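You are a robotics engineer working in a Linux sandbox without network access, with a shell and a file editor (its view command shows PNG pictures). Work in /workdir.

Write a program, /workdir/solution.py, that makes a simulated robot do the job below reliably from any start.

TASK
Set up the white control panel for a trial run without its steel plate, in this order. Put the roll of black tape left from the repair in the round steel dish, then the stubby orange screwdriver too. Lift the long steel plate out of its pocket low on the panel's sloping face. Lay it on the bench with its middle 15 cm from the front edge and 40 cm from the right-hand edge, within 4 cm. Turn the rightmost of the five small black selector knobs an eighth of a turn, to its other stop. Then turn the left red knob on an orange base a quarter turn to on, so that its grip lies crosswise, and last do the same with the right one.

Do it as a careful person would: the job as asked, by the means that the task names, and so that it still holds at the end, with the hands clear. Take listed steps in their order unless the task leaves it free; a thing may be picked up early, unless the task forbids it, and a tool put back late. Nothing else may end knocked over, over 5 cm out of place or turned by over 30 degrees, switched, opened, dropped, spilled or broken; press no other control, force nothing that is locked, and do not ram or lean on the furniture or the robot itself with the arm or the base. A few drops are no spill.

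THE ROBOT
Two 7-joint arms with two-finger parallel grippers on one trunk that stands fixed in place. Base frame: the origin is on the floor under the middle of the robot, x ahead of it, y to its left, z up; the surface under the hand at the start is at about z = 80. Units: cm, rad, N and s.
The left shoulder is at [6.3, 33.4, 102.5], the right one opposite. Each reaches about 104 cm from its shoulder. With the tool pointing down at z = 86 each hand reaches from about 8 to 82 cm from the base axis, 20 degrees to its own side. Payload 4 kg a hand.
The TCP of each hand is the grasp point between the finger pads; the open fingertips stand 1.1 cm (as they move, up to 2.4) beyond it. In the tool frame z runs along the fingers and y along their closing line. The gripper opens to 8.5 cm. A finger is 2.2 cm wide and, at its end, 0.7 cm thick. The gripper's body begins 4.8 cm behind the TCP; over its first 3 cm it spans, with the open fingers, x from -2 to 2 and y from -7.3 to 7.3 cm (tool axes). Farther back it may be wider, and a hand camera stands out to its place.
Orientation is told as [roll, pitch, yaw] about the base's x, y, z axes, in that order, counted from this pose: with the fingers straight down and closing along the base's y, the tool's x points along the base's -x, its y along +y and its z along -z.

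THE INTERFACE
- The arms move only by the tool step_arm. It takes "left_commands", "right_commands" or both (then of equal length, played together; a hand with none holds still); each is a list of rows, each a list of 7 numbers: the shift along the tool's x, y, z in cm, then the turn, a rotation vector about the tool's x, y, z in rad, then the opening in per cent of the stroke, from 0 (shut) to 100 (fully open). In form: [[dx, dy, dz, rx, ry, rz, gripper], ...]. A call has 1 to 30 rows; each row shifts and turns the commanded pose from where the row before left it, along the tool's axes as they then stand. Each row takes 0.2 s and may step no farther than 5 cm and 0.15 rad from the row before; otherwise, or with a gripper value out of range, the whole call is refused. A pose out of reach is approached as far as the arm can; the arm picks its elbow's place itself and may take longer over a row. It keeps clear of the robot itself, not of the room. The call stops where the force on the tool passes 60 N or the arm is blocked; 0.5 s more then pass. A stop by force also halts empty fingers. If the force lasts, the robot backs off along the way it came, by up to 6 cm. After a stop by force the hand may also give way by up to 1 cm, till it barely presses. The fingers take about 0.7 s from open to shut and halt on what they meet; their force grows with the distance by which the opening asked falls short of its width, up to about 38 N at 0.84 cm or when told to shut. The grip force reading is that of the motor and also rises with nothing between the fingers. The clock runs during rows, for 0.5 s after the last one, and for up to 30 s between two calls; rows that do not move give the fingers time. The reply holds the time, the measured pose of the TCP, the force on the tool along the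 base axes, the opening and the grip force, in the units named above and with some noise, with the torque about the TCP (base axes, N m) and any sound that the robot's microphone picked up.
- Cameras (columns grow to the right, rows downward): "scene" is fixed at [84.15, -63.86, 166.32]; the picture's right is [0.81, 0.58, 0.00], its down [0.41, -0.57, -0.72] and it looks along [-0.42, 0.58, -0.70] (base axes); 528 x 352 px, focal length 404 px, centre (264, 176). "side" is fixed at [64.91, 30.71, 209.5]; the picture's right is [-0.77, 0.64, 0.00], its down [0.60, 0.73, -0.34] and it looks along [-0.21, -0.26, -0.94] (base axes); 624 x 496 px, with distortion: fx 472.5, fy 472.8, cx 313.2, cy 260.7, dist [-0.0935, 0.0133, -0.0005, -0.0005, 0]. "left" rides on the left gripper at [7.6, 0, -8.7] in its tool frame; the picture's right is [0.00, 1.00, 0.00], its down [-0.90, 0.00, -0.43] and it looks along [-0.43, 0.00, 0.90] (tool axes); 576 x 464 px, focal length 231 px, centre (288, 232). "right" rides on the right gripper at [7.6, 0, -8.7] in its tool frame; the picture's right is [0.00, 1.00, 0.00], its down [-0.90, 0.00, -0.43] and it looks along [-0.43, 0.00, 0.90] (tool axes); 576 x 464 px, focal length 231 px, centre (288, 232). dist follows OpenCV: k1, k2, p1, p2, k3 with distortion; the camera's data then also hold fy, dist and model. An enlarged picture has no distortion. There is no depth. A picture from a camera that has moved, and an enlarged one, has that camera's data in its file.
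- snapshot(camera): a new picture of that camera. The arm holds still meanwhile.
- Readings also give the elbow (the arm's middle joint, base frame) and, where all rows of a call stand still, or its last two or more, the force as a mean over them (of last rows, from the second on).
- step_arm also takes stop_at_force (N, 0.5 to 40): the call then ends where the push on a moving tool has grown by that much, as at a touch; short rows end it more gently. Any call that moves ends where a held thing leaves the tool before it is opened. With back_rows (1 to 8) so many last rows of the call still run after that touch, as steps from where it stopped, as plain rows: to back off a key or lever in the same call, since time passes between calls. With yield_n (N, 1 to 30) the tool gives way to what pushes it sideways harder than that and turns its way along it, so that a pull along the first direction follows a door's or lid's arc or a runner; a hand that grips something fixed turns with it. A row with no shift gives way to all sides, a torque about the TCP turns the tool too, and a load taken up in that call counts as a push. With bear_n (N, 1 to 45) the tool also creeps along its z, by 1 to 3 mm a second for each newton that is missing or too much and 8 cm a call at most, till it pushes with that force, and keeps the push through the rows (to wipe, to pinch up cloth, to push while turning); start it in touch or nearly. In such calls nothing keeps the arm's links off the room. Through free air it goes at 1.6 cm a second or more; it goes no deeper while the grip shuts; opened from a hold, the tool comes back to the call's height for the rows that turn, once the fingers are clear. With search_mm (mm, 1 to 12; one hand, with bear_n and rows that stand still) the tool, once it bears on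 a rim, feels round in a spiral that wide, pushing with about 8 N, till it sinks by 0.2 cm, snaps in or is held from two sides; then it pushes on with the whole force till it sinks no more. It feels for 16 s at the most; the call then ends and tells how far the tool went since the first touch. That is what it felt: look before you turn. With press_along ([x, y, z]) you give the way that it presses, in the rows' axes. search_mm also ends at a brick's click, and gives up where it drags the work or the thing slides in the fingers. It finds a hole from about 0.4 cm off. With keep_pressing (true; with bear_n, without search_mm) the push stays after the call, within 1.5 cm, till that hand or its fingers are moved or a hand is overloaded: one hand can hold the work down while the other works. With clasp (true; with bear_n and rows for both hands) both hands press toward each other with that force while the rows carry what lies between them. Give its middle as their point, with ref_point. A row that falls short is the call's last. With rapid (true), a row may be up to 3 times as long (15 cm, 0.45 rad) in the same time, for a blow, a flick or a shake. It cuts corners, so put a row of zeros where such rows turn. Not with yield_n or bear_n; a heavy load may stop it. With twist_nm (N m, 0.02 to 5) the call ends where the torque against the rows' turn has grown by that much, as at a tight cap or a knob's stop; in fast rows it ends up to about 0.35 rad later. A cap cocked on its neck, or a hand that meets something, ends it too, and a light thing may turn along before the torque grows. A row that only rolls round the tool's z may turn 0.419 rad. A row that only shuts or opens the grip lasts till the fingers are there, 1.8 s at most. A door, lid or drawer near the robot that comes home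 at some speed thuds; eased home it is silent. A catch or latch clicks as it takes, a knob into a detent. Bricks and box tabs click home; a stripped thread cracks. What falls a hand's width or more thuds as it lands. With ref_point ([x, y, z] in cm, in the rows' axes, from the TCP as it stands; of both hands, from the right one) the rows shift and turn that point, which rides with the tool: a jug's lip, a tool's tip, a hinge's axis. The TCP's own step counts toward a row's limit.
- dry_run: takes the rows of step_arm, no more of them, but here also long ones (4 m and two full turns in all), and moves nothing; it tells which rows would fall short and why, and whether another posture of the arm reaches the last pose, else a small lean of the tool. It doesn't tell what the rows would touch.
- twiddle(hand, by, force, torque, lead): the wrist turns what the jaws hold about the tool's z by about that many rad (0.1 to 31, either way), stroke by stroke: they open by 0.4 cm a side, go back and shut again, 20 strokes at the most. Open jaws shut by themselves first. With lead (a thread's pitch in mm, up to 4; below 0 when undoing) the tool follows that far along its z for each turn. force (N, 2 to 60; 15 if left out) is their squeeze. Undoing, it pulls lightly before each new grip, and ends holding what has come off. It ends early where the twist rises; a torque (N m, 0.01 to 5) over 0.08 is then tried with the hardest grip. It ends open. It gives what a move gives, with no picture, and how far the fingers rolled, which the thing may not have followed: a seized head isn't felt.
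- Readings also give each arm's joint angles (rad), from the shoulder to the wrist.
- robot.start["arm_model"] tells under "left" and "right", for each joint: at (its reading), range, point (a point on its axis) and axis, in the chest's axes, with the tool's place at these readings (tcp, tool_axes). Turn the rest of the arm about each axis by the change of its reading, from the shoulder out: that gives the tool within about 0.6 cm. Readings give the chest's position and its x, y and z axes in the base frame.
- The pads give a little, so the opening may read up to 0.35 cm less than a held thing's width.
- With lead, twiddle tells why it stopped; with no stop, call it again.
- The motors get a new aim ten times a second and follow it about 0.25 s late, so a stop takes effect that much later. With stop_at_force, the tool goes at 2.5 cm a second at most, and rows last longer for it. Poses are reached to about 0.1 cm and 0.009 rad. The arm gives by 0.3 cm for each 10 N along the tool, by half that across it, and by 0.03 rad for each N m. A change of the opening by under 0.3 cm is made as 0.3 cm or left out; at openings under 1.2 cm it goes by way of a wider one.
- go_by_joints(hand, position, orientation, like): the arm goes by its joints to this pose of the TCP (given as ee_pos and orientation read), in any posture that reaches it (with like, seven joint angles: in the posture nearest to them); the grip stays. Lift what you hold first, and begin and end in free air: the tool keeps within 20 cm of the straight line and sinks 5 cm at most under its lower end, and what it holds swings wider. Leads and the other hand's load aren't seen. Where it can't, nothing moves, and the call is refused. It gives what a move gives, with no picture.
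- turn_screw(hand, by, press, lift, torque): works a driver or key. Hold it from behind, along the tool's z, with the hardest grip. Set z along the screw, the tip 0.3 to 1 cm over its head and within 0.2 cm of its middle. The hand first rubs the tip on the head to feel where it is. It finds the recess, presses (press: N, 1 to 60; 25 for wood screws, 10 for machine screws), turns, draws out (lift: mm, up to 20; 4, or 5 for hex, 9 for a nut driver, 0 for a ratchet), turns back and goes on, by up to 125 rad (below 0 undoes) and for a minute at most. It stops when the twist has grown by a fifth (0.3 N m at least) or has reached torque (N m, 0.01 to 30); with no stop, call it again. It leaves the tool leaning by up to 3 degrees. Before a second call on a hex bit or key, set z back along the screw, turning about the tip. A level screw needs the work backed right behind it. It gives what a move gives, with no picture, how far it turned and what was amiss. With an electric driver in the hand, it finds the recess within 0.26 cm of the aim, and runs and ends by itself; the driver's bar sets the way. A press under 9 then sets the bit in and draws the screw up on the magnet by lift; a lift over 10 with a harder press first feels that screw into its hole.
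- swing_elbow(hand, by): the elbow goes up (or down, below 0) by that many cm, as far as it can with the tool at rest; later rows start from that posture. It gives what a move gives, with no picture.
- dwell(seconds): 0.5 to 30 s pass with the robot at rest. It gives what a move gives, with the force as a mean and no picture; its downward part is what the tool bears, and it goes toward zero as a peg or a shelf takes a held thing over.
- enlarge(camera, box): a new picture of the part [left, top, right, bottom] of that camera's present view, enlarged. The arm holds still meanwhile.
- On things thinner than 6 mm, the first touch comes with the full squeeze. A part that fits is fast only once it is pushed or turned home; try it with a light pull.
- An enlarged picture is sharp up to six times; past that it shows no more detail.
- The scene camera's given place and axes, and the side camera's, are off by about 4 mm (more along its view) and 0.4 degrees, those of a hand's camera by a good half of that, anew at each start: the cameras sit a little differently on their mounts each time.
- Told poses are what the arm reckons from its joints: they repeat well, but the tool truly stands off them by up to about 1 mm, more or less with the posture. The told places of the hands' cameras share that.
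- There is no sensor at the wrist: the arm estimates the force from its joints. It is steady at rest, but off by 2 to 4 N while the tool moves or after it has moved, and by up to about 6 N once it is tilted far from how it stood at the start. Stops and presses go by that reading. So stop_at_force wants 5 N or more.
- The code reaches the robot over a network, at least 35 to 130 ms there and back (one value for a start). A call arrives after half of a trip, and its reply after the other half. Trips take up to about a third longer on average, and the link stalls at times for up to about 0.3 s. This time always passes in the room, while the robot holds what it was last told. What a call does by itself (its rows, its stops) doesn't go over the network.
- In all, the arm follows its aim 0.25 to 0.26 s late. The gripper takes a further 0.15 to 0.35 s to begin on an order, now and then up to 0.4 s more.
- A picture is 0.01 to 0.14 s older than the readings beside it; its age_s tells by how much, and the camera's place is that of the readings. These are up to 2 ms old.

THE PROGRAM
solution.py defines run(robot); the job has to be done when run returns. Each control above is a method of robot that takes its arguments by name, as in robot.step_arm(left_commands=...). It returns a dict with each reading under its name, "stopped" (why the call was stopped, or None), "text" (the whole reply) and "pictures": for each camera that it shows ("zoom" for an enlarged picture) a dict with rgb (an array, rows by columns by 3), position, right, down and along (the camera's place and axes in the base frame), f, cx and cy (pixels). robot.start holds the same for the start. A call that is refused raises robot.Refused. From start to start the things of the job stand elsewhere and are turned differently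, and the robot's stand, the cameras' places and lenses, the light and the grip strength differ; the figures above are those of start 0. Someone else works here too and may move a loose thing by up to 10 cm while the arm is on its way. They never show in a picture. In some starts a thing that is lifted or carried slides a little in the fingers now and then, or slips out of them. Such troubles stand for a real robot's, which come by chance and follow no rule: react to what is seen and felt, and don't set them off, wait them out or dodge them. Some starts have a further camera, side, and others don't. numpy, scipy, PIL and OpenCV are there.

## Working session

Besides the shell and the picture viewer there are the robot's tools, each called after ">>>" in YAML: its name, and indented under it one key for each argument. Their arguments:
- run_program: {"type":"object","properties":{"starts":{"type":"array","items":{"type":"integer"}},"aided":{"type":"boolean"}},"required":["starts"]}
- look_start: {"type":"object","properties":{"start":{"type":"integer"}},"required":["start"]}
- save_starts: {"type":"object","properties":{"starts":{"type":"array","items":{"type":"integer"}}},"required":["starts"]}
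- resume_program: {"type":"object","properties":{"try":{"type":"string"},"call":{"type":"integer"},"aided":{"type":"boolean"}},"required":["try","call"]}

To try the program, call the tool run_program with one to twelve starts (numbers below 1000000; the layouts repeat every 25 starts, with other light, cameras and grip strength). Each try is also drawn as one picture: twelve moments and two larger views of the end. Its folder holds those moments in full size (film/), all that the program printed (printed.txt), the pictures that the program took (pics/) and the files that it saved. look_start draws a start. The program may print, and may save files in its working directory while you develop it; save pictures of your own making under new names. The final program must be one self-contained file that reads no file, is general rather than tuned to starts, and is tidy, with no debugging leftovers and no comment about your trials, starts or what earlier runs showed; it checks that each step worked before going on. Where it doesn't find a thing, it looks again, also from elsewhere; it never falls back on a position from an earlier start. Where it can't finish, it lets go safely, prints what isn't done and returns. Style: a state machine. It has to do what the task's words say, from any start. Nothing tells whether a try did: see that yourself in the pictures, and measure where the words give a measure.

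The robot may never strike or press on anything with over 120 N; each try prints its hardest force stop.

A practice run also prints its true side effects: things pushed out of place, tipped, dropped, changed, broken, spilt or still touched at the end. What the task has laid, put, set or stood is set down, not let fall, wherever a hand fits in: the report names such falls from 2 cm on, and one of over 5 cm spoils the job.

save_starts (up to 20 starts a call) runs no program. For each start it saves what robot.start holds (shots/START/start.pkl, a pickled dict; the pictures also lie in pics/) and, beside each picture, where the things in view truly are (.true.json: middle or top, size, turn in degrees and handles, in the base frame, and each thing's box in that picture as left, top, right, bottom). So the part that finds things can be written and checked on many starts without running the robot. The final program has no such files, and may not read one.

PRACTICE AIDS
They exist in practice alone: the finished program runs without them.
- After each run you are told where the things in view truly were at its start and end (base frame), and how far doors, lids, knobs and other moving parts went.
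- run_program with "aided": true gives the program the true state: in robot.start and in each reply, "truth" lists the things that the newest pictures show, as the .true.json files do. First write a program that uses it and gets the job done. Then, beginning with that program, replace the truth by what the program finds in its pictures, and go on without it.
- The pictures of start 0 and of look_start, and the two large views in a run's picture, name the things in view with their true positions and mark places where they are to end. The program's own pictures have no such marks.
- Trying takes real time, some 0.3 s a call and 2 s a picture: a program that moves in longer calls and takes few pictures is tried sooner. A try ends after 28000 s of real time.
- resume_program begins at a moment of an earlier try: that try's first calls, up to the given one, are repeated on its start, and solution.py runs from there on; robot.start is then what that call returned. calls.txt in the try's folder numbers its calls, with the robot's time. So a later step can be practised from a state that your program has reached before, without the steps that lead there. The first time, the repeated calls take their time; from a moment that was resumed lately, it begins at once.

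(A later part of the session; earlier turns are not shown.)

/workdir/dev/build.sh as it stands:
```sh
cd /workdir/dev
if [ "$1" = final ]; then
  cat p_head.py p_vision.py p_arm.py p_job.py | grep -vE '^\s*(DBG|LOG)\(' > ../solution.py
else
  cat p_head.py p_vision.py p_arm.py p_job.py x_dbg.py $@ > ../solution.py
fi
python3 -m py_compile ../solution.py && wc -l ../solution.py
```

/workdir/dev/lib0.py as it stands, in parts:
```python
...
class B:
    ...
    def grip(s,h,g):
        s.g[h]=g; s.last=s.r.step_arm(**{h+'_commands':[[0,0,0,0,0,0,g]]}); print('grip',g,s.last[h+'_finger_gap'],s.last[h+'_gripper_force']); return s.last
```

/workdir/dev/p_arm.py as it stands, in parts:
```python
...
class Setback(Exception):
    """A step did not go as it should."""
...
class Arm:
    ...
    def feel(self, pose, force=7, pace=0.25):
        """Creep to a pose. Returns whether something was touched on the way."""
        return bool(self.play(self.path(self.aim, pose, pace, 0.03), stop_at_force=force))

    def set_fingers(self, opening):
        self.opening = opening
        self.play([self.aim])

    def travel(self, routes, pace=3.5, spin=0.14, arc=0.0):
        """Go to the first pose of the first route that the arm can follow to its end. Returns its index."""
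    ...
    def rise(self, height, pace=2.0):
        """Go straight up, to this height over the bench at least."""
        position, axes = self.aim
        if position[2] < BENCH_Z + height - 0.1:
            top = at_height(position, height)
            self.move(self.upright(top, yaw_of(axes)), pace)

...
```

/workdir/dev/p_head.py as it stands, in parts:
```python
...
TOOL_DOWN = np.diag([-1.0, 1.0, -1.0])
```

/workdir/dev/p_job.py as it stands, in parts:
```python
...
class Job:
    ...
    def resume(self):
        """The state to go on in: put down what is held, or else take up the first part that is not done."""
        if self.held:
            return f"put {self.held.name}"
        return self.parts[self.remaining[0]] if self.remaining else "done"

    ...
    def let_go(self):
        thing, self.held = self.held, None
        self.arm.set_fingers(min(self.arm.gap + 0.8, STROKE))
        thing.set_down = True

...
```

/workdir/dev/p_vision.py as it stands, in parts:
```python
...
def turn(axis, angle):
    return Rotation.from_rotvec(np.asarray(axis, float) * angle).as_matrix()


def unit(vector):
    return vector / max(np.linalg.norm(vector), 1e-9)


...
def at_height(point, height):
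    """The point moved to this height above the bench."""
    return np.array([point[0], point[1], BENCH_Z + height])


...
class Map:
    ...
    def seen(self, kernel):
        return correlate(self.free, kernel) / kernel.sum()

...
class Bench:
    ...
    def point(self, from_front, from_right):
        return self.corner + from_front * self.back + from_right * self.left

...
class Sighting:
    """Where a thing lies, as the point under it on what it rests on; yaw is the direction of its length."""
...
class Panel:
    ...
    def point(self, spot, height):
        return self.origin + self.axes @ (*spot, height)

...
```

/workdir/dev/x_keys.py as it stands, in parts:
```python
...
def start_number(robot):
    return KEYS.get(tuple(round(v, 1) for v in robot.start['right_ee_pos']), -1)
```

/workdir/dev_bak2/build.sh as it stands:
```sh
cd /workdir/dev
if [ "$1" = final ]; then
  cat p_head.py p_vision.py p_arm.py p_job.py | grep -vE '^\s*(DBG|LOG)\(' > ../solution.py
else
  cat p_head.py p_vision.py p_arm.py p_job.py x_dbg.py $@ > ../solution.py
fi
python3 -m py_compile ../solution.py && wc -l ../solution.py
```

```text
truly, at the end (base frame, cm): insulating tape middle [37.6, -35.4, 82.3], turned 147.0 degrees; steel parts dish middle [35.6, -33.3, 82.1], turned 7.0 degrees; stubby screwdriver middle [33.9, -32.7, 83.0], turned -101.0 degrees; steel armature plate middle [33.5, -8.7, 80.5], turned -89.0 degrees; bench front strip top [32.0, 7.0, 80.0], turned -90.0 degrees; fifth selector knob middle [80.0, -28.2, 105.3], turned to 45.0 degrees (shut 0.0, open 45.0); left isolator knob middle [74.0, -19.3, 100.5], turned to 90.0 degrees (shut 0.0, open 90.0); right isolator knob middle [74.1, -27.6, 100.6], turned to 90.0 degrees (shut 0.0, open 90.0); bolt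 middle [27.0, 69.0, 80.9], turned -20.0 degrees; wing nut middle [35.0, 68.5, 81.0], turned -40.0 degrees; nut middle [41.0, 67.0, 80.4], turned -80.0 degrees; duster cloth middle [32.2, 86.8, 80.1], its own corners [[20.4, 97.5, 80.1], [21.4, 75.7, 80.2], [43.4, 76.6, 80.2], [42.4, 98.3, 80.1]], 100% lying open; sponge middle [50.0, 60.0, 81.6]; mains lead plug middle [53.3, 50.0, 82.5], turned -90.0 degrees; cartridge fuse middle [56.0, 66.0, 81.1], turned 0.0 degrees; mains lead middle [51.9, 6.6, 80.5]
truly, parts that move: fifth selector knob turns from 0 (shut) to 45 (open) degrees: 0 at the start, -0.1 to 45 on the way, 45 at the end; left isolator knob turns from 0 (shut) to 90 (open) degrees: 0 at the start, 0 to 90 on the way, 90 at the end; right isolator knob turns from 0 (shut) to 90 (open) degrees: 0 at the start, 0 to 90 on the way, 90 at the end; bench socket knob turns from -45 (shut) to 45 (open) degrees: 45 at the start, 45 to 45 on the way, 45 at the end; supply changeover knob turns from -45 (shut) to 45 (open) degrees: -45 at the start, -45 to -45 on the way, -45 at the end; first selector knob turns from 0 (shut) to 45 (open) degrees: 0 at the start, 0 to 0 on the way, 0 at the end; fourth selector knob turns from 0 (shut) to 45 (open) degrees: 0 at the start, 0 to 0 on the way, 0 at the end; third selector knob turns from 0 (shut) to 45 (open) degrees: 0 at the start, 0 to 0 on the way, 0 at the end
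   0.0 s  survey
   7.3 s  find tape
  22.0 s  pick tape
  32.5 s  put tape
  48.0 s  find tape
  50.3 s  find screwdriver
  54.0 s  pick screwdriver
  65.4 s  put screwdriver
  78.9 s  find screwdriver
  81.0 s  find panel
  95.1 s  find plate
  95.1 s  lift plate
 111.5 s  put plate
 126.4 s  find plate
 127.8 s  turn selector
 145.8 s  turn left knob
 161.8 s  turn right knob
 178.6 s  review
The job is done.

start 119: the program ran to its end; ended at 180 s after 126 calls; force stops 0; side effects: none; picture: runs/018_start119/film.png
truly, at the start (base frame, cm): insulating tape middle [31.5, 14.9, 80.9], turned 24.0 degrees; steel parts dish middle [29.8, -21.3, 82.1], turned 53.0 degrees; stubby screwdriver middle [38.9, 1.8, 81.6], turned -67.0 degrees; steel armature plate middle [68.6, -0.1, 92.0], turned -90.0 degrees; bench front strip top [32.0, 27.0, 80.0], turned -90.0 degrees; fifth selector knob middle [80.0, -8.2, 105.3], turned to 0.0 degrees (shut 0.0, open 45.0); left isolator knob middle [74.0, 0.7, 100.6], turned to 0.0 degrees (shut 0.0, open 90.0); right isolator knob middle [74.1, -7.6, 100.6], turned to 0.0 degrees (shut 0.0, open 90.0)
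truly, at the end (base frame, cm): insulating tape middle [27.0, -20.4, 82.3], turned -4.0 degrees; steel parts dish middle [29.8, -21.3, 82.1], turned 53.0 degrees; stubby screwdriver middle [31.2, -22.7, 83.0], turned -140.0 degrees; steel armature plate middle [32.6, 11.2, 80.5], turned -89.0 degrees; bench front strip top [32.0, 27.0, 80.0], turned -90.0 degrees; fifth selector knob middle [80.0, -8.2, 105.3], turned to 45.0 degrees (shut 0.0, open 45.0); left isolator knob middle [74.0, 0.7, 100.5], turned to 90.0 degrees (shut 0.0, open 90.0); right isolator knob middle [74.1, -7.6, 100.6], turned to 90.0 degrees (shut 0.0, open 90.0); bolt middle [27.0, 89.0, 80.9], turned -20.0 degrees; wing nut middle [35.0, 88.5, 81.0], turned -40.0 degrees; mains lead plug middle [53.3, 70.0, 82.5], turned -90.0 degrees; nut middle [41.0, 87.0, 80.4], turned -80.0 degrees; sponge middle [50.0, 80.0, 81.6]; bench socket knob middle [57.0, 62.5, 83.2], turned to 45.0 degrees (shut -45.0, open 45.0); mains lead connector middle [47.8, 39.4, 81.0], turned 0.0 degrees
truly, parts that move: fifth selector knob turns from 0 (shut) to 45 (open) degrees: 0 at the start, 0 to 45 on the way, 45 at the end; left isolator knob turns from 0 (shut) to 90 (open) degrees: 0 at the start, 0 to 90 on the way, 90 at the end; right isolator knob turns from 0 (shut) to 90 (open) degrees: 0 at the start, 0 to 90 on the way, 90 at the end; bench socket knob turns from -45 (shut) to 45 (open) degrees: 45 at the start, 45 to 45 on the way, 45 at the end; supply changeover knob turns from -45 (shut) to 45 (open) degrees: -45 at the start, -45 to -45 on the way, -45 at the end; fourth selector knob turns from 0 (shut) to 45 (open) degrees: 0 at the start, 0 to 0 on the way, 0 at the end; third selector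 knob turns from 0 (shut) to 45 (open) degrees: 0 at the start, 0 to 0 on the way, 0 at the end; second selector knob turns from 0 (shut) to 45 (open) degrees: 0 at the start, 0 to 0 on the way, 0 at the end
   0.0 s  survey
   0.0 s  find tape
  14.3 s  pick tape
  25.0 s  put tape
  40.3 s  find tape
  42.8 s  find screwdriver
  45.8 s  pick screwdriver
  56.2 s  put screwdriver
  69.1 s  find screwdriver
  71.8 s  find panel
  86.8 s  find plate
  86.8 s  lift plate
 102.4 s  put plate
 117.8 s  find plate
 119.6 s  turn selector
 138.0 s  turn left knob
 153.3 s  turn right knob
 171.0 s  review
The job is done.

start 120: the program ran to its end; ended at 197 s after 130 calls; force stops 0; side effects: none; picture: runs/018_start120/film.png
truly, at the start (base frame, cm): insulating tape middle [17.2, 7.7, 80.9], turned 156.0 degrees; steel parts dish middle [29.1, -27.5, 82.1], turned -18.0 degrees; stubby screwdriver middle [35.9, -0.8, 81.6], turned -153.0 degrees; steel armature plate middle [63.6, -10.1, 92.0], turned -90.0 degrees; bench front strip top [27.0, 17.0, 80.0], turned -90.0 degrees; fifth selector knob middle [75.0, -18.2, 105.3], turned to 0.0 degrees (shut 0.0, open 45.0); left isolator knob middle [69.0, -9.3, 100.6], turned to 0.0 degrees (shut 0.0, open 90.0); right isolator knob middle [69.1, -17.6, 100.6], turned to 0.0 degrees (shut 0.0, open 90.0); first selector knob middle [75.0, 8.6, 105.3], turned to 0.0 degrees (shut 0.0, open 45.0); second selector knob middle [75.0, 1.9, 105.3], turned to 0.0 degrees (shut 0.0, open 45.0); mains lead middle [46.9, 16.6, 80.5]; third selector knob middle [75.0, -4.8, 105.3], turned to 0.0 degrees (shut 0.0, open 45.0); second breaker switch middle [80.2, 7.6, 109.5], turned to -0.0 degrees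 (shut 0.0, open 76.0); first breaker switch middle [80.2, 9.4, 109.5], turned to -0.0 degrees (shut 0.0, open 76.0)
truly, at the end (base frame, cm): insulating tape middle [31.8, -28.9, 82.3], turned 140.0 degrees; steel parts dish middle [29.1, -27.5, 82.1], turned -18.0 degrees; stubby screwdriver middle [27.1, -27.6, 83.0], turned -86.0 degrees; steel armature plate middle [27.9, 1.2, 80.5], turned -90.0 degrees; bench front strip top [27.0, 17.0, 80.0], turned -90.0 degrees; fifth selector knob middle [75.0, -18.2, 105.3], turned to 45.0 degrees (shut 0.0, open 45.0); left isolator knob middle [69.0, -9.3, 100.5], turned to 90.0 degrees (shut 0.0, open 90.0); right isolator knob middle [69.1, -17.6, 100.6], turned to 90.0 degrees (shut 0.0, open 90.0); bolt middle [22.0, 79.0, 80.9], turned -20.0 degrees; wing nut middle [30.0, 78.5, 81.0], turned -40.0 degrees; nut middle [36.0, 77.0, 80.4], turned -80.0 degrees; sponge middle [45.0, 70.0, 81.6]; mains lead plug middle [48.3, 60.0, 82.5], turned -90.0 degrees; bench socket knob middle [52.0, 52.5, 83.2], turned to 45.0 degrees (shut -45.0, open 45.0); cartridge fuse middle [51.0, 76.0, 81.1], turned 0.0 degrees; cartridge fuse middle [51.0, 79.2, 81.1], turned 0.0 degrees
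truly, parts that move: fifth selector knob turns from 0 (shut) to 45 (open) degrees: 0 at the start, -0.2 to 45 on the way, 45 at the end; left isolator knob turns from 0 (shut) to 90 (open) degrees: 0 at the start, 0 to 90 on the way, 90 at the end; right isolator knob turns from 0 (shut) to 90 (open) degrees: 0 at the start, 0 to 90 on the way, 90 at the end; first selector knob turns from 0 (shut) to 45 (open) degrees: 0 at the start, 0 to 0 on the way, 0 at the end; second selector knob turns from 0 (shut) to 45 (open) degrees: 0 at the start, 0 to 0 on the way, 0 at the end; third selector knob turns from 0 (shut) to 45 (open) degrees: 0 at the start, 0 to 0 on the way, 0 at the end; second breaker switch turns from 0 (shut) to 76 (open) degrees: -0 at the start, -0 to -0 on the way, -0 at the end; first breaker switch turns from 0 (shut) to 76 (open) degrees: -0 at the start, -0 to -0 on the way, -0 at the end
   0.0 s  survey
   0.0 s  find tape
  13.2 s  pick tape
  24.6 s  put tape
  39.1 s  find tape
  42.5 s  find screwdriver
  45.9 s  pick screwdriver
  56.5 s  put screwdriver
  69.0 s  find screwdriver
  71.6 s  find panel
  99.9 s  find plate
  99.9 s  lift plate
 116.2 s  put plate
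 131.5 s  find plate
 133.4 s  turn selector
 152.8 s  turn left knob
 169.2 s  turn right knob
 186.7 s  review
The job is done.

start 121: the program ran to its end; ended at 195 s after 125 calls; force stops 0; side effects: none; picture: runs/018_start121/film.png
truly, at the start (base frame, cm): insulating tape middle [27.2, 19.2, 80.9], turned 76.0 degrees; steel parts dish middle [42.4, -21.5, 82.1], turned 11.0 degrees; stubby screwdriver middle [46.0, 8.4, 81.6], turned 58.0 degrees; steel armature plate middle [73.6, -5.1, 92.0], turned -90.0 degrees; bench front strip top [37.0, 22.0, 80.0], turned -90.0 degrees; fifth selector knob middle [85.0, -13.2, 105.3], turned to 0.0 degrees (shut 0.0, open 45.0); left isolator knob middle [79.0, -4.3, 100.6], turned to 0.0 degrees (shut 0.0, open 90.0); right isolator knob middle [79.1, -12.6, 100.6], turned to 0.0 degrees (shut 0.0, open 90.0)
truly, at the end (base frame, cm): insulating tape middle [39.7, -20.1, 82.3], turned 55.0 degrees; steel parts dish middle [42.4, -21.5, 82.1], turned 11.0 degrees; stubby screwdriver middle [44.3, -21.7, 83.0], turned 102.0 degrees; steel armature plate middle [38.3, 5.9, 80.5], turned -90.0 degrees; bench front strip top [37.0, 22.0, 80.0], turned -90.0 degrees; fifth selector knob middle [85.0, -13.2, 105.3], turned to 45.0 degrees (shut 0.0, open 45.0); left isolator knob middle [79.0, -4.3, 100.5], turned to 90.0 degrees (shut 0.0, open 90.0); right isolator knob middle [79.1, -12.6, 100.6], turned to 90.0 degrees (shut 0.0, open 90.0); bolt middle [32.0, 84.0, 80.9], turned -20.0 degrees; wing nut middle [40.0, 83.5, 81.0], turned -40.0 degrees; nut middle [46.0, 82.0, 80.4], turned -80.0 degrees; supply changeover knob middle [81.0, -22.1, 90.5], turned to -45.0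 degrees (shut -45.0, open 45.0); sponge middle [55.0, 75.0, 81.6]; mains lead plug middle [58.3, 65.0, 82.5], turned -90.0 degrees
truly, parts that move: fifth selector knob turns from 0 (shut) to 45 (open) degrees: 0 at the start, 0 to 45 on the way, 45 at the end; left isolator knob turns from 0 (shut) to 90 (open) degrees: 0 at the start, 0 to 90 on the way, 90 at the end; right isolator knob turns from 0 (shut) to 90 (open) degrees: 0 at the start, 0 to 90 on the way, 90 at the end; supply changeover knob turns from -45 (shut) to 45 (open) degrees: -45 at the start, -45 to -45 on the way, -45 at the end; fourth selector knob turns from 0 (shut) to 45 (open) degrees: 0 at the start, 0 to 0 on the way, 0 at the end; second selector knob turns from 0 (shut) to 45 (open) degrees: 0 at the start, 0 to 0 on the way, 0 at the end; third selector knob turns from 0 (shut) to 45 (open) degrees: 0 at the start, 0 to 0 on the way, 0 at the end; first selector knob turns from 0 (shut) to 45 (open) degrees: 0 at the start, 0 to 0 on the way, 0 at the end
   0.0 s  survey
   0.0 s  find tape
  15.4 s  pick tape
  26.6 s  put tape
  42.1 s  find tape
  44.6 s  find screwdriver
  47.9 s  pick screwdriver
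  60.0 s  put screwdriver
  73.1 s  find screwdriver
  76.0 s  find panel
  92.5 s  find plate
  92.5 s  lift plate
 109.8 s  put plate
 125.9 s  find plate
 128.7 s  turn selector
 150.9 s  turn left knob
 168.3 s  turn right knob
 185.4 s  review
The job is done.

start 122: the program ran to its end; ended at 211 s after 144 calls; force stops 0; side effects: none; picture: runs/018_start122/film.png
truly, at the start (base frame, cm): insulating tape middle [23.3, 10.1, 80.9], turned 170.0 degrees; steel parts dish middle [25.1, -23.1, 82.1], turned -132.0 degrees; stubby screwdriver middle [30.7, -1.4, 81.6], turned 164.0 degrees; steel armature plate middle [63.6, -10.1, 92.0], turned -90.0 degrees; bench front strip top [27.0, 17.0, 80.0], turned -90.0 degrees; fifth selector knob middle [75.0, -18.2, 105.3], turned to 0.0 degrees (shut 0.0, open 45.0); left isolator knob middle [69.0, -9.3, 100.6], turned to 0.0 degrees (shut 0.0, open 90.0); right isolator knob middle [69.1, -17.6, 100.6], turned to 0.0 degrees (shut 0.0, open 90.0); second selector knob middle [75.0, 1.9, 105.3], turned to 0.0 degrees (shut 0.0, open 45.0); first selector knob middle [75.0, 8.6, 105.3], turned to 0.0 degrees (shut 0.0, open 45.0); third selector knob middle [75.0, -4.8, 105.3], turned to 0.0 degrees (shut 0.0, open 45.0); fourth selector knob middle [75.0, -11.5, 105.3], turned to 0.0 degrees (shut 0.0, open 45.0); fourth breaker switch middle [80.2, 4.0, 109.5], turned to -0.0 degrees (shut 0.0, open 76.0); fifth breaker switch middle [80.2, 2.2, 109.5], turned to -0.0 degrees (shut 0.0, open 76.0); third breaker switch middle [80.2, 5.8, 109.5], turned to -0.0 degrees (shut 0.0, open 76.0)
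truly, at the end (base frame, cm): insulating tape middle [22.3, -23.5, 82.3], turned 165.0 degrees; steel parts dish middle [25.2, -23.1, 82.1], turned -133.0 degrees; stubby screwdriver middle [27.1, -23.9, 83.0], turned -126.0 degrees; steel armature plate middle [28.9, 1.1, 80.5], turned -90.0 degrees; bench front strip top [27.0, 17.0, 80.0], turned -90.0 degrees; fifth selector knob middle [75.0, -18.2, 105.3], turned to 45.0 degrees (shut 0.0, open 45.0); left isolator knob middle [69.0, -9.3, 100.5], turned to 90.0 degrees (shut 0.0, open 90.0); right isolator knob middle [69.1, -17.6, 100.6], turned to 90.0 degrees (shut 0.0, open 90.0); bolt middle [22.0, 79.0, 80.9], turned -20.0 degrees; wing nut middle [30.0, 78.5, 81.0], turned -40.0 degrees; nut middle [36.0, 77.0, 80.4], turned -80.0 degrees; sponge middle [45.0, 70.0, 81.6]; mains lead plug middle [48.3, 60.0, 82.5], turned -90.0 degrees; bench socket knob middle [52.0, 52.5, 83.2], turned to 45.0 degrees (shut -45.0, open 45.0); cartridge fuse middle [51.0, 76.0, 81.1], turned 0.0 degrees; cartridge fuse middle [51.0, 79.2, 81.1], turned 0.0 degrees
truly, parts that move: fifth selector knob turns from 0 (shut) to 45 (open) degrees: 0 at the start, 0 to 45 on the way, 45 at the end; left isolator knob turns from 0 (shut) to 90 (open) degrees: 0 at the start, 0 to 90 on the way, 90 at the end; right isolator knob turns from 0 (shut) to 90 (open) degrees: 0 at the start, 0 to 90 on the way, 90 at the end; second selector knob turns from 0 (shut) to 45 (open) degrees: 0 at the start, 0 to 0 on the way, 0 at the end; first selector knob turns from 0 (shut) to 45 (open) degrees: 0 at the start, 0 to 0 on the way, 0 at the end; third selector knob turns from 0 (shut) to 45 (open) degrees: 0 at the start, 0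 to 0 on the way, 0 at the end; fourth selector knob turns from 0 (shut) to 45 (open) degrees: 0 at the start, 0 to 0 on the way, 0 at the end; fourth breaker switch turns from 0 (shut) to 76 (open) degrees: -0 at the start, -0 to -0 on the way, -0 at the end
   0.0 s  survey
   0.0 s  find tape
  12.9 s  pick tape
  24.0 s  put tape
  39.1 s  find tape
  41.9 s  find screwdriver
  44.8 s  pick screwdriver
  55.0 s  put screwdriver
          setback: the left hand has lost what it held
  61.6 s  find screwdriver
  63.5 s  pick screwdriver
  74.3 s  put screwdriver
  85.6 s  find screwdriver
  88.0 s  find panel
 113.2 s  find plate
 113.2 s  lift plate
 129.5 s  put plate
 146.3 s  find plate
 147.8 s  turn selector
 166.0 s  turn left knob
 183.0 s  turn right knob
 200.4 s  review
The job is done.

start 123: the program ran to its end; ended at 206 s after 136 calls; force stops 0; side effects: none; picture: runs/018_start123/film.png
truly, at the start (base frame, cm): insulating tape middle [25.1, 33.7, 80.9], turned 127.0 degrees; steel parts dish middle [27.2, -20.5, 82.1], turned 93.0 degrees; stubby screwdriver middle [31.7, 20.4, 81.6], turned -158.0 degrees; steel armature plate middle [63.6, -5.1, 92.0], turned -90.0 degrees; bench front strip top [27.0, 22.0, 80.0], turned -90.0 degrees; fifth selector knob middle [75.0, -13.2, 105.3], turned to 0.0 degrees (shut 0.0, open 45.0); left isolator knob middle [69.0, -4.3, 100.6], turned to 0.0 degrees (shut 0.0, open 90.0); right isolator knob middle [69.1, -12.6, 100.6], turned to 0.0 degrees (shut 0.0, open 90.0); first selector knob middle [75.0, 13.6, 105.3], turned to 0.0 degrees (shut 0.0, open 45.0); second selector knob middle [75.0, 6.9, 105.3], turned to 0.0 degrees (shut 0.0, open 45.0); third selector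 knob middle [75.0, 0.2, 105.3], turned to 0.0 degrees (shut 0.0, open 45.0); fourth selector knob middle [75.0, -6.5, 105.3], turned to 0.0 degrees (shut 0.0, open 45.0); mains lead middle [46.9, 21.6, 80.5]
truly, at the end (base frame, cm): insulating tape middle [25.1, -22.8, 82.3], turned 61.0 degrees; steel parts dish middle [27.1, -20.6, 82.1], turned 93.0 degrees; stubby screwdriver middle [27.3, -18.7, 83.0], turned -179.0 degrees; steel armature plate middle [29.2, 6.1, 80.5], turned -90.0 degrees; bench front strip top [27.0, 22.0, 80.0], turned -90.0 degrees; fifth selector knob middle [75.0, -13.2, 105.3], turned to 45.0 degrees (shut 0.0, open 45.0); left isolator knob middle [69.0, -4.3, 100.5], turned to 90.0 degrees (shut 0.0, open 90.0); right isolator knob middle [69.1, -12.6, 100.6], turned to 90.0 degrees (shut 0.0, open 90.0); wing nut middle [30.0, 83.5, 81.0], turned -40.0 degrees; bolt middle [22.0, 84.0, 80.9], turned -20.0 degrees; mains lead plug middle [48.3, 65.0, 82.5], turned -90.0 degrees; nut middle [36.0, 82.0, 80.4], turned -80.0 degrees; sponge middle [45.0, 75.0, 81.6]; bench socket knob middle [52.0, 57.5, 83.2], turned to 45.0 degrees (shut -45.0, open 45.0); cartridge fuse middle [51.0, 81.0, 81.1], turned 0.0 degrees; cartridge fuse middle [51.0, 84.2, 81.1], turned 0.0 degrees
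truly, parts that move: fifth selector knob turns from 0 (shut) to 45 (open) degrees: 0 at the start, 0 to 45 on the way, 45 at the end; left isolator knob turns from 0 (shut) to 90 (open) degrees: 0 at the start, 0 to 90 on the way, 90 at the end; right isolator knob turns from 0 (shut) to 90 (open) degrees: 0 at the start, 0 to 90 on the way, 90 at the end; first selector knob turns from 0 (shut) to 45 (open) degrees: 0 at the start, 0 to 0 on the way, 0 at the end; second selector knob turns from 0 (shut) to 45 (open) degrees: 0 at the start, 0 to 0 on the way, 0 at the end; third selector knob turns from 0 (shut) to 45 (open) degrees: 0 at the start, 0 to 0 on the way, 0 at the end; fourth selector knob turns from 0 (shut) to 45 (open) degrees: 0 at the start, 0 to 0 on the way, 0 at the end; bench socket knob turns from -45 (shut) to 45 (open) degrees: 45 at the start, 45 to 45 on the way, 45 at the end
   0.0 s  survey
   0.0 s  find tape
  15.3 s  pick tape
  26.1 s  put tape
  45.0 s  find tape
  47.5 s  find screwdriver
  57.0 s  pick screwdriver
  67.9 s  put screwdriver
  82.9 s  find screwdriver
  85.2 s  find panel
 111.0 s  find plate
 111.0 s  lift plate
 126.8 s  put plate
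 142.4 s  find plate
 144.5 s  turn selector
 164.1 s  turn left knob
 179.9 s  turn right knob
 196.7 s  review
The job is done.
```

```bash
cd /workdir && cat dev/x_dbg.py; wc -l dev/x_keys.py; head -c 600 dev/x_keys.py; echo; cat dev/x_drop.py
```

```text
def DBG(*a):
    with open("dbg.txt", "a") as f:
        print("      .", *a, file=f)


def LOG(name, seen):
    DBG("~", name, None if seen is None else (seen.place.round(2).tolist(), round(float(seen.score), 2), round(float(np.degrees(seen.yaw)))))


_print = print


def print(*a, **k):
    if "file" in k:
        return _print(*a, **k)
    with open("dbg.txt", "a") as f:
        _print(*a, file=f)
    if " s  " not in str(a[0]):
        _print(*a)
7 dev/x_keys.py


KEYS = {(30.1, -22.6, 126.2): 0, (31.8, -20.1, 124.1): 1, (33.4, -17.6, 120.1): 2, (32.3, -19.2, 122.1): 3, (33.8, -31.2, 120.0): 4, (30.7, -21.8, 125.2): 5, (30.5, -22.1, 124.8): 6, (35.1, -13.4, 120.1): 7, (32.4, -19.1, 122.8): 8, (33.6, -16.9, 120.0): 9, (31.1, -21.0, 124.7): 10, (35.3, -13.1, 122.0): 11, (34.5, -15.0, 122.5): 12, (35.0, -13.7, 120.1): 19, (34.4, -30.6, 120.0): 14, (30.1, -22.4, 126.0): 15, (31.9, -19.9, 124.2): 16, (31.6, -33.4, 120.0): 17, (31.7, -33.3, 120.0): 18, (34.3, -30.6, 120.1): 20, (32.4, -19.2, 123.0): 21, (31.6, -20.5, 120.1): 22, (35.4, -12.7, 120.1): 23, (3


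DROPS = dict(zip(range(25), [10, 6, 11, 10, 13, 14, 16, 15, 17, 18, 11, 13] * 3))


class Dropper:
    def __init__(self, robot, at, name):
        self._robot, self._at, self._count, self.job, self._name = robot, at, 0, None, name

    def __getattr__(self, name):
        return getattr(self._robot, name)

    def step_arm(self, **k):
        key = next(n for n in k if n.endswith("_commands"))
        rows = k[key]
        if self._at is not None and self.job.held and self.job.held.name == self._name and rows[0][6] == 0:
            if self._count + len(rows) >= self._at:
                n = self._at - self._count
                wide = min(100, 100 * (self.job.grip.width + 0.9) / 8.5)
                tail = [r[:6] + [wide] for r in (rows[n:n + 2] + [[0.0] * 7] * 3)[:3]]
                reply = self._robot.step_arm(**{key: (rows[:n] + tail)[-30:]})
                reply = self._robot.step_arm(**{key: [[0.0] * 7]})
                DBG("DROPPED at row", self._at, reply[key[:-9] + "_ee_pos"])
                self._at = None
                reply["stopped"] = "stopped: the held thing left the tool"
                return reply
            self._count += len(rows)
        return self._robot.step_arm(**k)


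def run(robot):
    proxy = Dropper(robot, DROPS[start_number(robot)], "plate")
    job = proxy.job = Job(proxy)
    job.done = {"turn the rightmost selector",
                "turn the left red knob on", "turn the right red knob on", "check that it all holds"}
    job.TRIES = 6
    job.run()
```

```bash
cd /workdir && cat > dev/x_paths.py <<'E'


KNOBS = {"turn the rightmost selector", "turn the left red knob on", "turn the right red knob on", "check that it all holds"}
DISH = {"put the tape in the dish", "put the screwdriver in the dish"}
PLATE = {"measure the panel", "lay the plate on the bench"}


class OnEdge(Job):
    where, first = (19, 50, 0.4), True

    def lay_plate(self):
        if not self.first:
            return super().lay_plate()
        self.first = False
        arm, place = self.arm, self.bench.point(*self.where[:2])
        yaw = self.bench.yaw - np.pi / 2 + self.where[2]
        pose = lambda h: (at_height(place, h), turn(Z, yaw) @ TOOL_DOWN)
        arm.travel([[pose(10), pose(3)]], 2.0, 0.1, arc=None)
        arm.feel(pose(3), force=8, pace=0.3)
        self.let_go()
        arm.set_fingers(3.4)
        arm.rise(self.HOVER, 1.0)
        self.plate.seen, self.plate.set_down = Sighting(place), False
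        return self.resume()


class Stuck(Job):
    TRIES = 3

    def stow(self, thing):
        arm = self.arm
        arm.travel([[(p[0] + 4.8 * Z, p[1])] for p in self.stow_poses(thing)], 2.5, 0.12)
        raise Setback("forced")

    def lay_plate(self):
        raise Setback("forced")


class Shifted(Job):
    seen_once = ()

    def stow(self, thing):
        if thing not in self.seen_once:
            self.seen_once += (thing,)
            offset = np.array([6.0, 7.0, 0]) if thing is self.tape else np.array([-2.0, 9.0, 0])
            self.dish.seen.place = self.dish.seen.place + offset
            if thing is self.driver:
                self.tape.seen.place = self.tape.seen.place + offset
        return super().stow(thing)


class Rim(Job):
    first = True

    def stow_poses(self, thing):
        poses = super().stow_poses(thing)
        if thing is self.driver and self.visits["put screwdriver"] == 1:
            tip = self.grip.body[np.argmax(np.linalg.norm(self.grip.body - self.grip.body[-1], axis=1))]
            return [(p + 2.6 * unit((a @ tip) * (1, 1, 0)), a) for p, a in poses]
        return poses


def run(robot):
    n = start_number(robot)
    kind, skip = {2: (OnEdge, DISH), 8: (OnEdge, DISH), 3: (Stuck, set()), 5: (Stuck, DISH), 6: (Shifted, PLATE), 7: (Rim, PLATE)}[n]
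    job = kind(robot)
    if n == 8:
        job.where = (12, 52, -0.7)
    job.done = KNOBS | skip
    job.run()
E
sh dev/build.sh x_keys.py x_paths.py
```

```text
1517 ../solution.py
```

>>> run_program:
  starts: [2,8,3,5,6,7]

```text
start 2: the program ran to its end; ended at 83 s after 54 calls; force stops 0; side effects: none; picture: runs/019_start2/film.png
truly, at the start (base frame, cm): insulating tape middle [31.3, 23.4, 80.9], turned 175.0 degrees; steel parts dish middle [29.2, -23.4, 82.1], turned 87.0 degrees; stubby screwdriver middle [35.5, 10.7, 81.6], turned 142.0 degrees; steel armature plate middle [63.6, -10.1, 92.0], turned -90.0 degrees; bench front strip top [27.0, 17.0, 80.0], turned -90.0 degrees; fifth selector knob middle [75.0, -18.2, 105.3], turned to 0.0 degrees (shut 0.0, open 45.0); left isolator knob middle [69.0, -9.3, 100.6], turned to 0.0 degrees (shut 0.0, open 90.0); right isolator knob middle [69.1, -17.6, 100.6], turned to 0.0 degrees (shut 0.0, open 90.0); first selector knob middle [75.0, 8.6, 105.3], turned to 0.0 degrees (shut 0.0, open 45.0); second selector knob middle [75.0, 1.9, 105.3], turned to 0.0 degrees (shut 0.0, open 45.0); mains lead middle [46.9, 16.6, 80.5]; fourth selector knob middle [75.0, -11.5, 105.3], turned to 0.0 degrees (shut 0.0, open 45.0)
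truly, at the end (base frame, cm): insulating tape middle [31.3, 23.4, 80.9], turned 175.0 degrees; steel parts dish middle [29.2, -23.4, 82.1], turned 87.0 degrees; stubby screwdriver middle [35.9, 11.2, 81.6], turned 143.0 degrees; steel armature plate middle [28.7, 0.9, 80.5], turned -91.0 degrees; bench front strip top [27.0, 17.0, 80.0], turned -90.0 degrees; fifth selector knob middle [75.0, -18.2, 105.3], turned to 0.0 degrees (shut 0.0, open 45.0); left isolator knob middle [69.0, -9.3, 100.6], turned to 0.0 degrees (shut 0.0, open 90.0); right isolator knob middle [69.1, -17.6, 100.6], turned to 0.0 degrees (shut 0.0, open 90.0); mains lead middle [46.9, 16.6, 80.5]; bolt middle [22.0, 79.0, 80.9], turned -20.0 degrees; wing nut middle [30.0, 78.5, 81.0], turned -40.0 degrees; nut middle [36.0, 77.0, 80.4], turned -80.0 degrees; sponge middle [45.0, 70.0, 81.6]; mains lead plug middle [48.3, 60.0, 82.5], turned -90.0 degrees; third selector knob middle [75.0, -4.8, 105.3], turned to 0.0 degrees (shut 0.0, open 45.0); second selector knob middle [75.0, 1.9, 105.3], turned to 0.0 degrees (shut 0.0, open 45.0)
truly, parts that move: fifth selector knob turns from 0 (shut) to 45 (open) degrees: 0 at the start, 0 to 0 on the way, 0 at the end; left isolator knob turns from 0 (shut) to 90 (open) degrees: 0 at the start, 0 to 0 on the way, 0 at the end; right isolator knob turns from 0 (shut) to 90 (open) degrees: 0 at the start, 0 to 0 on the way, 0 at the end; first selector knob turns from 0 (shut) to 45 (open) degrees: 0 at the start, 0 to 0 on the way, 0 at the end; second selector knob turns from 0 (shut) to 45 (open) degrees: 0 at the start, 0 to 0 on the way, 0 at the end; fourth selector knob turns from 0 (shut) to 45 (open) degrees: 0 at the start, 0 to 0 on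 the way, 0 at the end; bench socket knob turns from -45 (shut) to 45 (open) degrees: 45 at the start, 45 to 45 on the way, 45 at the end; third selector knob turns from 0 (shut) to 45 (open) degrees: 0 at the start, 0 to 0 on the way, 0 at the end
The job is done.

start 8: the program ran to its end; ended at 120 s after 73 calls; force stops 0; side effects: none; picture: runs/019_start8/film.png
truly, at the start (base frame, cm): insulating tape middle [26.8, 18.3, 80.9], turned -50.0 degrees; steel parts dish middle [37.4, -27.0, 82.1], turned -171.0 degrees; stubby screwdriver middle [38.0, 3.9, 81.6], turned -174.0 degrees; steel armature plate middle [68.6, -10.1, 92.0], turned -90.0 degrees; bench front strip top [32.0, 17.0, 80.0], turned -90.0 degrees; fifth selector knob middle [80.0, -18.2, 105.3], turned to 0.0 degrees (shut 0.0, open 45.0); left isolator knob middle [74.0, -9.3, 100.6], turned to 0.0 degrees (shut 0.0, open 90.0); right isolator knob middle [74.1, -17.6, 100.6], turned to 0.0 degrees (shut 0.0, open 90.0)
truly, at the end (base frame, cm): insulating tape middle [23.8, 22.9, 80.9], turned -48.0 degrees; steel parts dish middle [37.4, -27.0, 82.1], turned -171.0 degrees; stubby screwdriver middle [37.8, 3.9, 81.6], turned -174.0 degrees; steel armature plate middle [33.4, 0.9, 81.1], turned -88.0 degrees; bench front strip top [32.0, 17.0, 80.0], turned -90.0 degrees; fifth selector knob middle [80.0, -18.2, 105.3], turned to 0.0 degrees (shut 0.0, open 45.0); left isolator knob middle [74.0, -9.3, 100.6], turned to 0.0 degrees (shut 0.0, open 90.0); right isolator knob middle [74.1, -17.6, 100.6], turned to 0.0 degrees (shut 0.0, open 90.0); bolt middle [27.0, 79.0, 80.9], turned -20.0 degrees; wing nut middle [35.0, 78.5, 81.0], turned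 -40.0 degrees; nut middle [41.0, 77.0, 80.4], turned -80.0 degrees; mains lead middle [51.9, 16.6, 80.5]; sponge middle [50.0, 70.0, 81.6]; mains lead plug middle [53.3, 60.0, 82.5], turned -90.0 degrees; bench socket knob middle [57.0, 52.5, 83.2], turned to 45.0 degrees (shut -45.0, open 45.0); mains lead connector middle [47.8, 29.4, 81.0], turned 0.0 degrees
truly, parts that move: fifth selector knob turns from 0 (shut) to 45 (open) degrees: 0 at the start, 0 to 0 on the way, 0 at the end; left isolator knob turns from 0 (shut) to 90 (open) degrees: 0 at the start, 0 to 0 on the way, 0 at the end; right isolator knob turns from 0 (shut) to 90 (open) degrees: 0 at the start, 0 to 0 on the way, 0 at the end; bench socket knob turns from -45 (shut) to 45 (open) degrees: 45 at the start, 45 to 45 on the way, 45 at the end; fourth selector knob turns from 0 (shut) to 45 (open) degrees: 0 at the start, 0 to 0 on the way, 0 at the end; third selector knob turns from 0 (shut) to 45 (open) degrees: 0 at the start, 0 to 0 on the way, 0 at the end; second selector knob turns from 0 (shut) to 45 (open) degrees: 0 at the start, 0 to 0 on the way, 0 at the end; twelfth breaker switch turns from 0 (shut) to 76 (open) degrees: -0 at the start, -0 to -0 on the way, -0 at the end
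          setback: the plate is no longer where it was
          setback: the fingers are 1.1 cm apart, not on the plate
The job is done.

start 3: the program ran to its end; ended at 66 s after 36 calls; force stops 0; side effects: none; picture: runs/019_start3/film.png
truly, at the start (base frame, cm): insulating tape middle [17.5, 9.6, 80.9], turned 69.0 degrees; steel parts dish middle [22.1, -20.2, 82.1], turned 131.0 degrees; stubby screwdriver middle [35.6, 1.6, 81.6], turned 82.0 degrees; steel armature plate middle [63.6, -10.1, 92.0], turned -90.0 degrees; bench front strip top [27.0, 17.0, 80.0], turned -90.0 degrees; fifth selector knob middle [75.0, -18.2, 105.3], turned to 0.0 degrees (shut 0.0, open 45.0); left isolator knob middle [69.0, -9.3, 100.6], turned to 0.0 degrees (shut 0.0, open 90.0); right isolator knob middle [69.1, -17.6, 100.6], turned to 0.0 degrees (shut 0.0, open 90.0); first selector knob middle [75.0, 8.6, 105.3], turned to 0.0 degrees (shut 0.0, open 45.0); second selector knob middle [75.0, 1.9, 105.3], turned to 0.0 degrees (shut 0.0, open 45.0); mains lead middle [46.9, 16.6, 80.5]; third selector knob middle [75.0, -4.8, 105.3], turned to 0.0 degrees (shut 0.0, open 45.0); second breaker switch middle [80.2, 7.6, 109.5], turned to -0.0 degrees (shut 0.0, open 76.0); third breaker switch middle [80.2, 5.8, 109.5], turned to -0.0 degrees (shut 0.0, open 76.0); first breaker switch middle [80.2, 9.4, 109.5], turned to -0.0 degrees (shut 0.0, open 76.0); fourth breaker switch middle [80.2, 4.0, 109.5], turned to -0.0 degrees (shut 0.0, open 76.0)
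truly, at the end (base frame, cm): insulating tape middle [29.1, 1.4, 80.9], turned 79.0 degrees; steel parts dish middle [22.1, -20.2, 82.1], turned 131.0 degrees; stubby screwdriver middle [35.6, 1.6, 81.6], turned 82.0 degrees; steel armature plate middle [63.6, -10.1, 92.0], turned -90.0 degrees; bench front strip top [27.0, 17.0, 80.0], turned -90.0 degrees; fifth selector knob middle [75.0, -18.2, 105.3], turned to 0.0 degrees (shut 0.0, open 45.0); left isolator knob middle [69.0, -9.3, 100.6], turned to 0.0 degrees (shut 0.0, open 90.0); right isolator knob middle [69.1, -17.6, 100.6], turned to 0.0 degrees (shut 0.0, open 90.0); mains lead middle [46.9, 16.6, 80.5]; mains lead connector middle [42.8, 29.4, 81.0], turned 0.0 degrees
truly, parts that move: fifth selector knob turns from 0 (shut) to 45 (open) degrees: 0 at the start, 0 to 0 on the way, 0 at the end; left isolator knob turns from 0 (shut) to 90 (open) degrees: 0 at the start, 0 to 0 on the way, 0 at the end; right isolator knob turns from 0 (shut) to 90 (open) degrees: 0 at the start, 0 to 0 on the way, 0 at the end; first selector knob turns from 0 (shut) to 45 (open) degrees: 0 at the start, 0 to 0 on the way, 0 at the end; second selector knob turns from 0 (shut) to 45 (open) degrees: 0 at the start, 0 to 0 on the way, 0 at the end; third selector knob turns from 0 (shut) to 45 (open) degrees: 0 at the start, 0 to 0 on the way, 0 at the end; second breaker switch turns from 0 (shut) to 76 (open) degrees: -0 at the start, -0 to -0 on the way, -0 at the end; third breaker switch turns from 0 (shut) to 76 (open) degrees: -0 at the start, -0 to -0 on the way, -0 at the end
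          setback: forced
          setback: forced
          setback: forced
Not done: put the tape in the dish; put the screwdriver in the dish; measure the panel; lay the plate on the bench.

start 5: the program ran to its end; ended at 79 s after 42 calls; force stops 0; side effects: none; picture: runs/019_start5/film.png
truly, at the start (base frame, cm): insulating tape middle [36.5, 24.1, 80.9], turned -5.0 degrees; steel parts dish middle [22.4, -22.1, 82.1], turned 113.0 degrees; stubby screwdriver middle [23.4, 7.5, 81.6], turned -148.0 degrees; steel armature plate middle [63.6, -10.1, 92.0], turned -90.0 degrees; bench front strip top [27.0, 17.0, 80.0], turned -90.0 degrees; fifth selector knob middle [75.0, -18.2, 105.3], turned to 0.0 degrees (shut 0.0, open 45.0); left isolator knob middle [69.0, -9.3, 100.6], turned to 0.0 degrees (shut 0.0, open 90.0); right isolator knob middle [69.1, -17.6, 100.6], turned to 0.0 degrees (shut 0.0, open 90.0); mains lead middle [46.9, 16.6, 80.5]; first selector knob middle [75.0, 8.6, 105.3], turned to 0.0 degrees (shut 0.0, open 45.0); second selector knob middle [75.0, 1.9, 105.3], turned to 0.0 degrees (shut 0.0, open 45.0); mains lead connector middle [42.8, 29.4, 81.0], turned 0.0 degrees; third selector knob middle [75.0, -4.8, 105.3], turned to 0.0 degrees (shut 0.0, open 45.0)
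truly, at the end (base frame, cm): insulating tape middle [36.5, 24.1, 80.9], turned -5.0 degrees; steel parts dish middle [22.4, -22.1, 82.1], turned 113.0 degrees; stubby screwdriver middle [23.1, 7.4, 81.9], turned -147.0 degrees; steel armature plate middle [29.0, 1.3, 81.7], turned -90.0 degrees; bench front strip top [27.0, 17.0, 80.0], turned -90.0 degrees; fifth selector knob middle [75.0, -18.2, 105.3], turned to 0.0 degrees (shut 0.0, open 45.0); left isolator knob middle [69.0, -9.3, 100.6], turned to 0.0 degrees (shut 0.0, open 90.0); right isolator knob middle [69.1, -17.6, 100.6], turned to 0.0 degrees (shut 0.0, open 90.0); mains lead middle [46.9, 16.6, 80.5]; bolt middle [22.0, 79.0, 80.9], turned -20.0 degrees; wing nut middle [30.0, 78.5, 81.0], turned -40.0 degrees; mains lead connector middle [42.8, 29.4, 81.0], turned 0.0 degrees; nut middle [36.0, 77.0, 80.4], turned -80.0 degrees; sponge middle [45.0, 70.0, 81.6]; mains lead plug middle [48.3, 60.0, 82.5], turned -90.0 degrees; bench socket knob middle [52.0, 52.5, 83.2], turned to 45.0 degrees (shut -45.0, open 45.0)
truly, parts that move: fifth selector knob turns from 0 (shut) to 45 (open) degrees: 0 at the start, 0 to 0 on the way, 0 at the end; left isolator knob turns from 0 (shut) to 90 (open) degrees: 0 at the start, 0 to 0 on the way, 0 at the end; right isolator knob turns from 0 (shut) to 90 (open) degrees: 0 at the start, 0 to 0 on the way, 0 at the end; first selector knob turns from 0 (shut) to 45 (open) degrees: 0 at the start, 0 to 0 on the way, 0 at the end; second selector knob turns from 0 (shut) to 45 (open) degrees: 0 at the start, 0 to 0 on the way, 0 at the end; third selector knob turns from 0 (shut) to 45 (open) degrees: 0 at the start, 0 to 0 on the way, 0 at the end; bench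 socket knob turns from -45 (shut) to 45 (open) degrees: 45 at the start, 45 to 45 on the way, 45 at the end; fourth selector knob turns from 0 (shut) to 45 (open) degrees: 0 at the start, 0 to 0 on the way, 0 at the end
          setback: forced
          setback: forced
          setback: forced
Not done: lay the plate on the bench.

start 6: the program ran to its end; ended at 120 s after 89 calls; force stops 0; side effects: none; picture: runs/019_start6/film.png
truly, at the start (base frame, cm): insulating tape middle [33.7, 12.0, 80.9], turned 1.0 degrees; steel parts dish middle [30.8, -28.1, 82.1], turned 80.0 degrees; stubby screwdriver middle [36.9, -5.2, 81.6], turned 71.0 degrees; steel armature plate middle [68.6, -20.1, 92.0], turned -90.0 degrees; bench front strip top [32.0, 7.0, 80.0], turned -90.0 degrees; fifth selector knob middle [80.0, -28.2, 105.3], turned to 0.0 degrees (shut 0.0, open 45.0); left isolator knob middle [74.0, -19.3, 100.6], turned to 0.0 degrees (shut 0.0, open 90.0); right isolator knob middle [74.1, -27.6, 100.6], turned to 0.0 degrees (shut 0.0, open 90.0)
truly, at the end (base frame, cm): insulating tape middle [33.9, -28.2, 82.3], turned -29.0 degrees; steel parts dish middle [30.8, -28.1, 82.1], turned 80.0 degrees; stubby screwdriver middle [29.2, -27.7, 82.3], turned 53.0 degrees; steel armature plate middle [68.6, -20.1, 92.0], turned -90.0 degrees; bench front strip top [32.0, 7.0, 80.0], turned -90.0 degrees; fifth selector knob middle [80.0, -28.2, 105.3], turned to 0.0 degrees (shut 0.0, open 45.0); left isolator knob middle [74.0, -19.3, 100.6], turned to 0.0 degrees (shut 0.0, open 90.0); right isolator knob middle [74.1, -27.6, 100.6], turned to 0.0 degrees (shut 0.0, open 90.0); mains lead middle [52.0, 7.0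, 80.5]
truly, parts that move: fifth selector knob turns from 0 (shut) to 45 (open) degrees: 0 at the start, 0 to 0 on the way, 0 at the end; left isolator knob turns from 0 (shut) to 90 (open) degrees: 0 at the start, 0 to 0 on the way, 0 at the end; right isolator knob turns from 0 (shut) to 90 (open) degrees: 0 at the start, 0 to 0 on the way, 0 at the end; bench socket knob turns from -45 (shut) to 45 (open) degrees: 45 at the start, 45 to 45 on the way, 45 at the end; supply changeover knob turns from -45 (shut) to 45 (open) degrees: -45 at the start, -45 to -45 on the way, -45 at the end; fourth selector knob turns from 0 (shut) to 45 (open) degrees: 0 at the start, 0 to 0 on the way, 0 at the end; third selector knob turns from 0 (shut) to 45 (open) degrees: 0 at the start, 0 to 0 on the way, 0 at the end; second selector knob turns from 0 (shut) to 45 (open) degrees: 0 at the start, 0 to 0 on the way, 0 at the end
          setback: the left hand has lost what it held
The job is done.

start 7: the program ran to its end; ended at 73 s after 46 calls; force stops 0; side effects: none; picture: runs/019_start7/film.png
truly, at the start (base frame, cm): insulating tape middle [24.0, 20.6, 80.9], turned -156.0 degrees; steel parts dish middle [31.1, -18.8, 82.1], turned -50.0 degrees; stubby screwdriver middle [39.7, 14.7, 81.6], turned -32.0 degrees; steel armature plate middle [68.6, -0.1, 92.0], turned -90.0 degrees; bench front strip top [32.0, 27.0, 80.0], turned -90.0 degrees; fifth selector knob middle [80.0, -8.2, 105.3], turned to 0.0 degrees (shut 0.0, open 45.0); left isolator knob middle [74.0, 0.7, 100.6], turned to 0.0 degrees (shut 0.0, open 90.0); right isolator knob middle [74.1, -7.6, 100.6], turned to 0.0 degrees (shut 0.0, open 90.0)
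truly, at the end (base frame, cm): insulating tape middle [28.4, -17.2, 82.3], turned 173.0 degrees; steel parts dish middle [31.0, -18.8, 82.1], turned -51.0 degrees; stubby screwdriver middle [33.2, -16.3, 84.0], turned 92.0 degrees; steel armature plate middle [68.6, -0.1, 92.0], turned -90.0 degrees; bench front strip top [32.0, 27.0, 80.0], turned -90.0 degrees; fifth selector knob middle [80.0, -8.2, 105.3], turned to 0.0 degrees (shut 0.0, open 45.0); left isolator knob middle [74.0, 0.7, 100.6], turned to 0.0 degrees (shut 0.0, open 90.0); right isolator knob middle [74.1, -7.6, 100.6], turned to 0.0 degrees (shut 0.0, open 90.0); bolt middle [27.0, 89.0, 80.9], turned -20.0 degrees; wing nut middle [35.0, 88.5, 81.0], turned -40.0 degrees; mains lead plug middle [53.3, 70.0, 82.5], turned -90.0 degrees; nut middle [41.0, 87.0, 80.4], turned -80.0 degrees; sponge middle [50.0, 80.0, 81.6]; bench socket knob middle [57.0, 62.5, 83.2], turned to 45.0 degrees (shut -45.0, open 45.0)
truly, parts that move: fifth selector knob turns from 0 (shut) to 45 (open) degrees: 0 at the start, 0 to 0 on the way, 0 at the end; left isolator knob turns from 0 (shut) to 90 (open) degrees: 0 at the start, 0 to 0 on the way, 0 at the end; right isolator knob turns from 0 (shut) to 90 (open) degrees: 0 at the start, 0 to 0 on the way, 0 at the end; bench socket knob turns from -45 (shut) to 45 (open) degrees: 45 at the start, 45 to 45 on the way, 45 at the end; supply changeover knob turns from -45 (shut) to 45 (open) degrees: -45 at the start, -45 to -45 on the way, -45 at the end; second selector knob turns from 0 (shut) to 45 (open) degrees: 0 at the start, 0 to 0 on the way, 0 at the end; first selector knob turns from 0 (shut) to 45 (open) degrees: 0 at the start, 0 to 0 on the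 way, 0 at the end; third selector knob turns from 0 (shut) to 45 (open) degrees: 0 at the start, 0 to 0 on the way, 0 at the end
The job is done.
```

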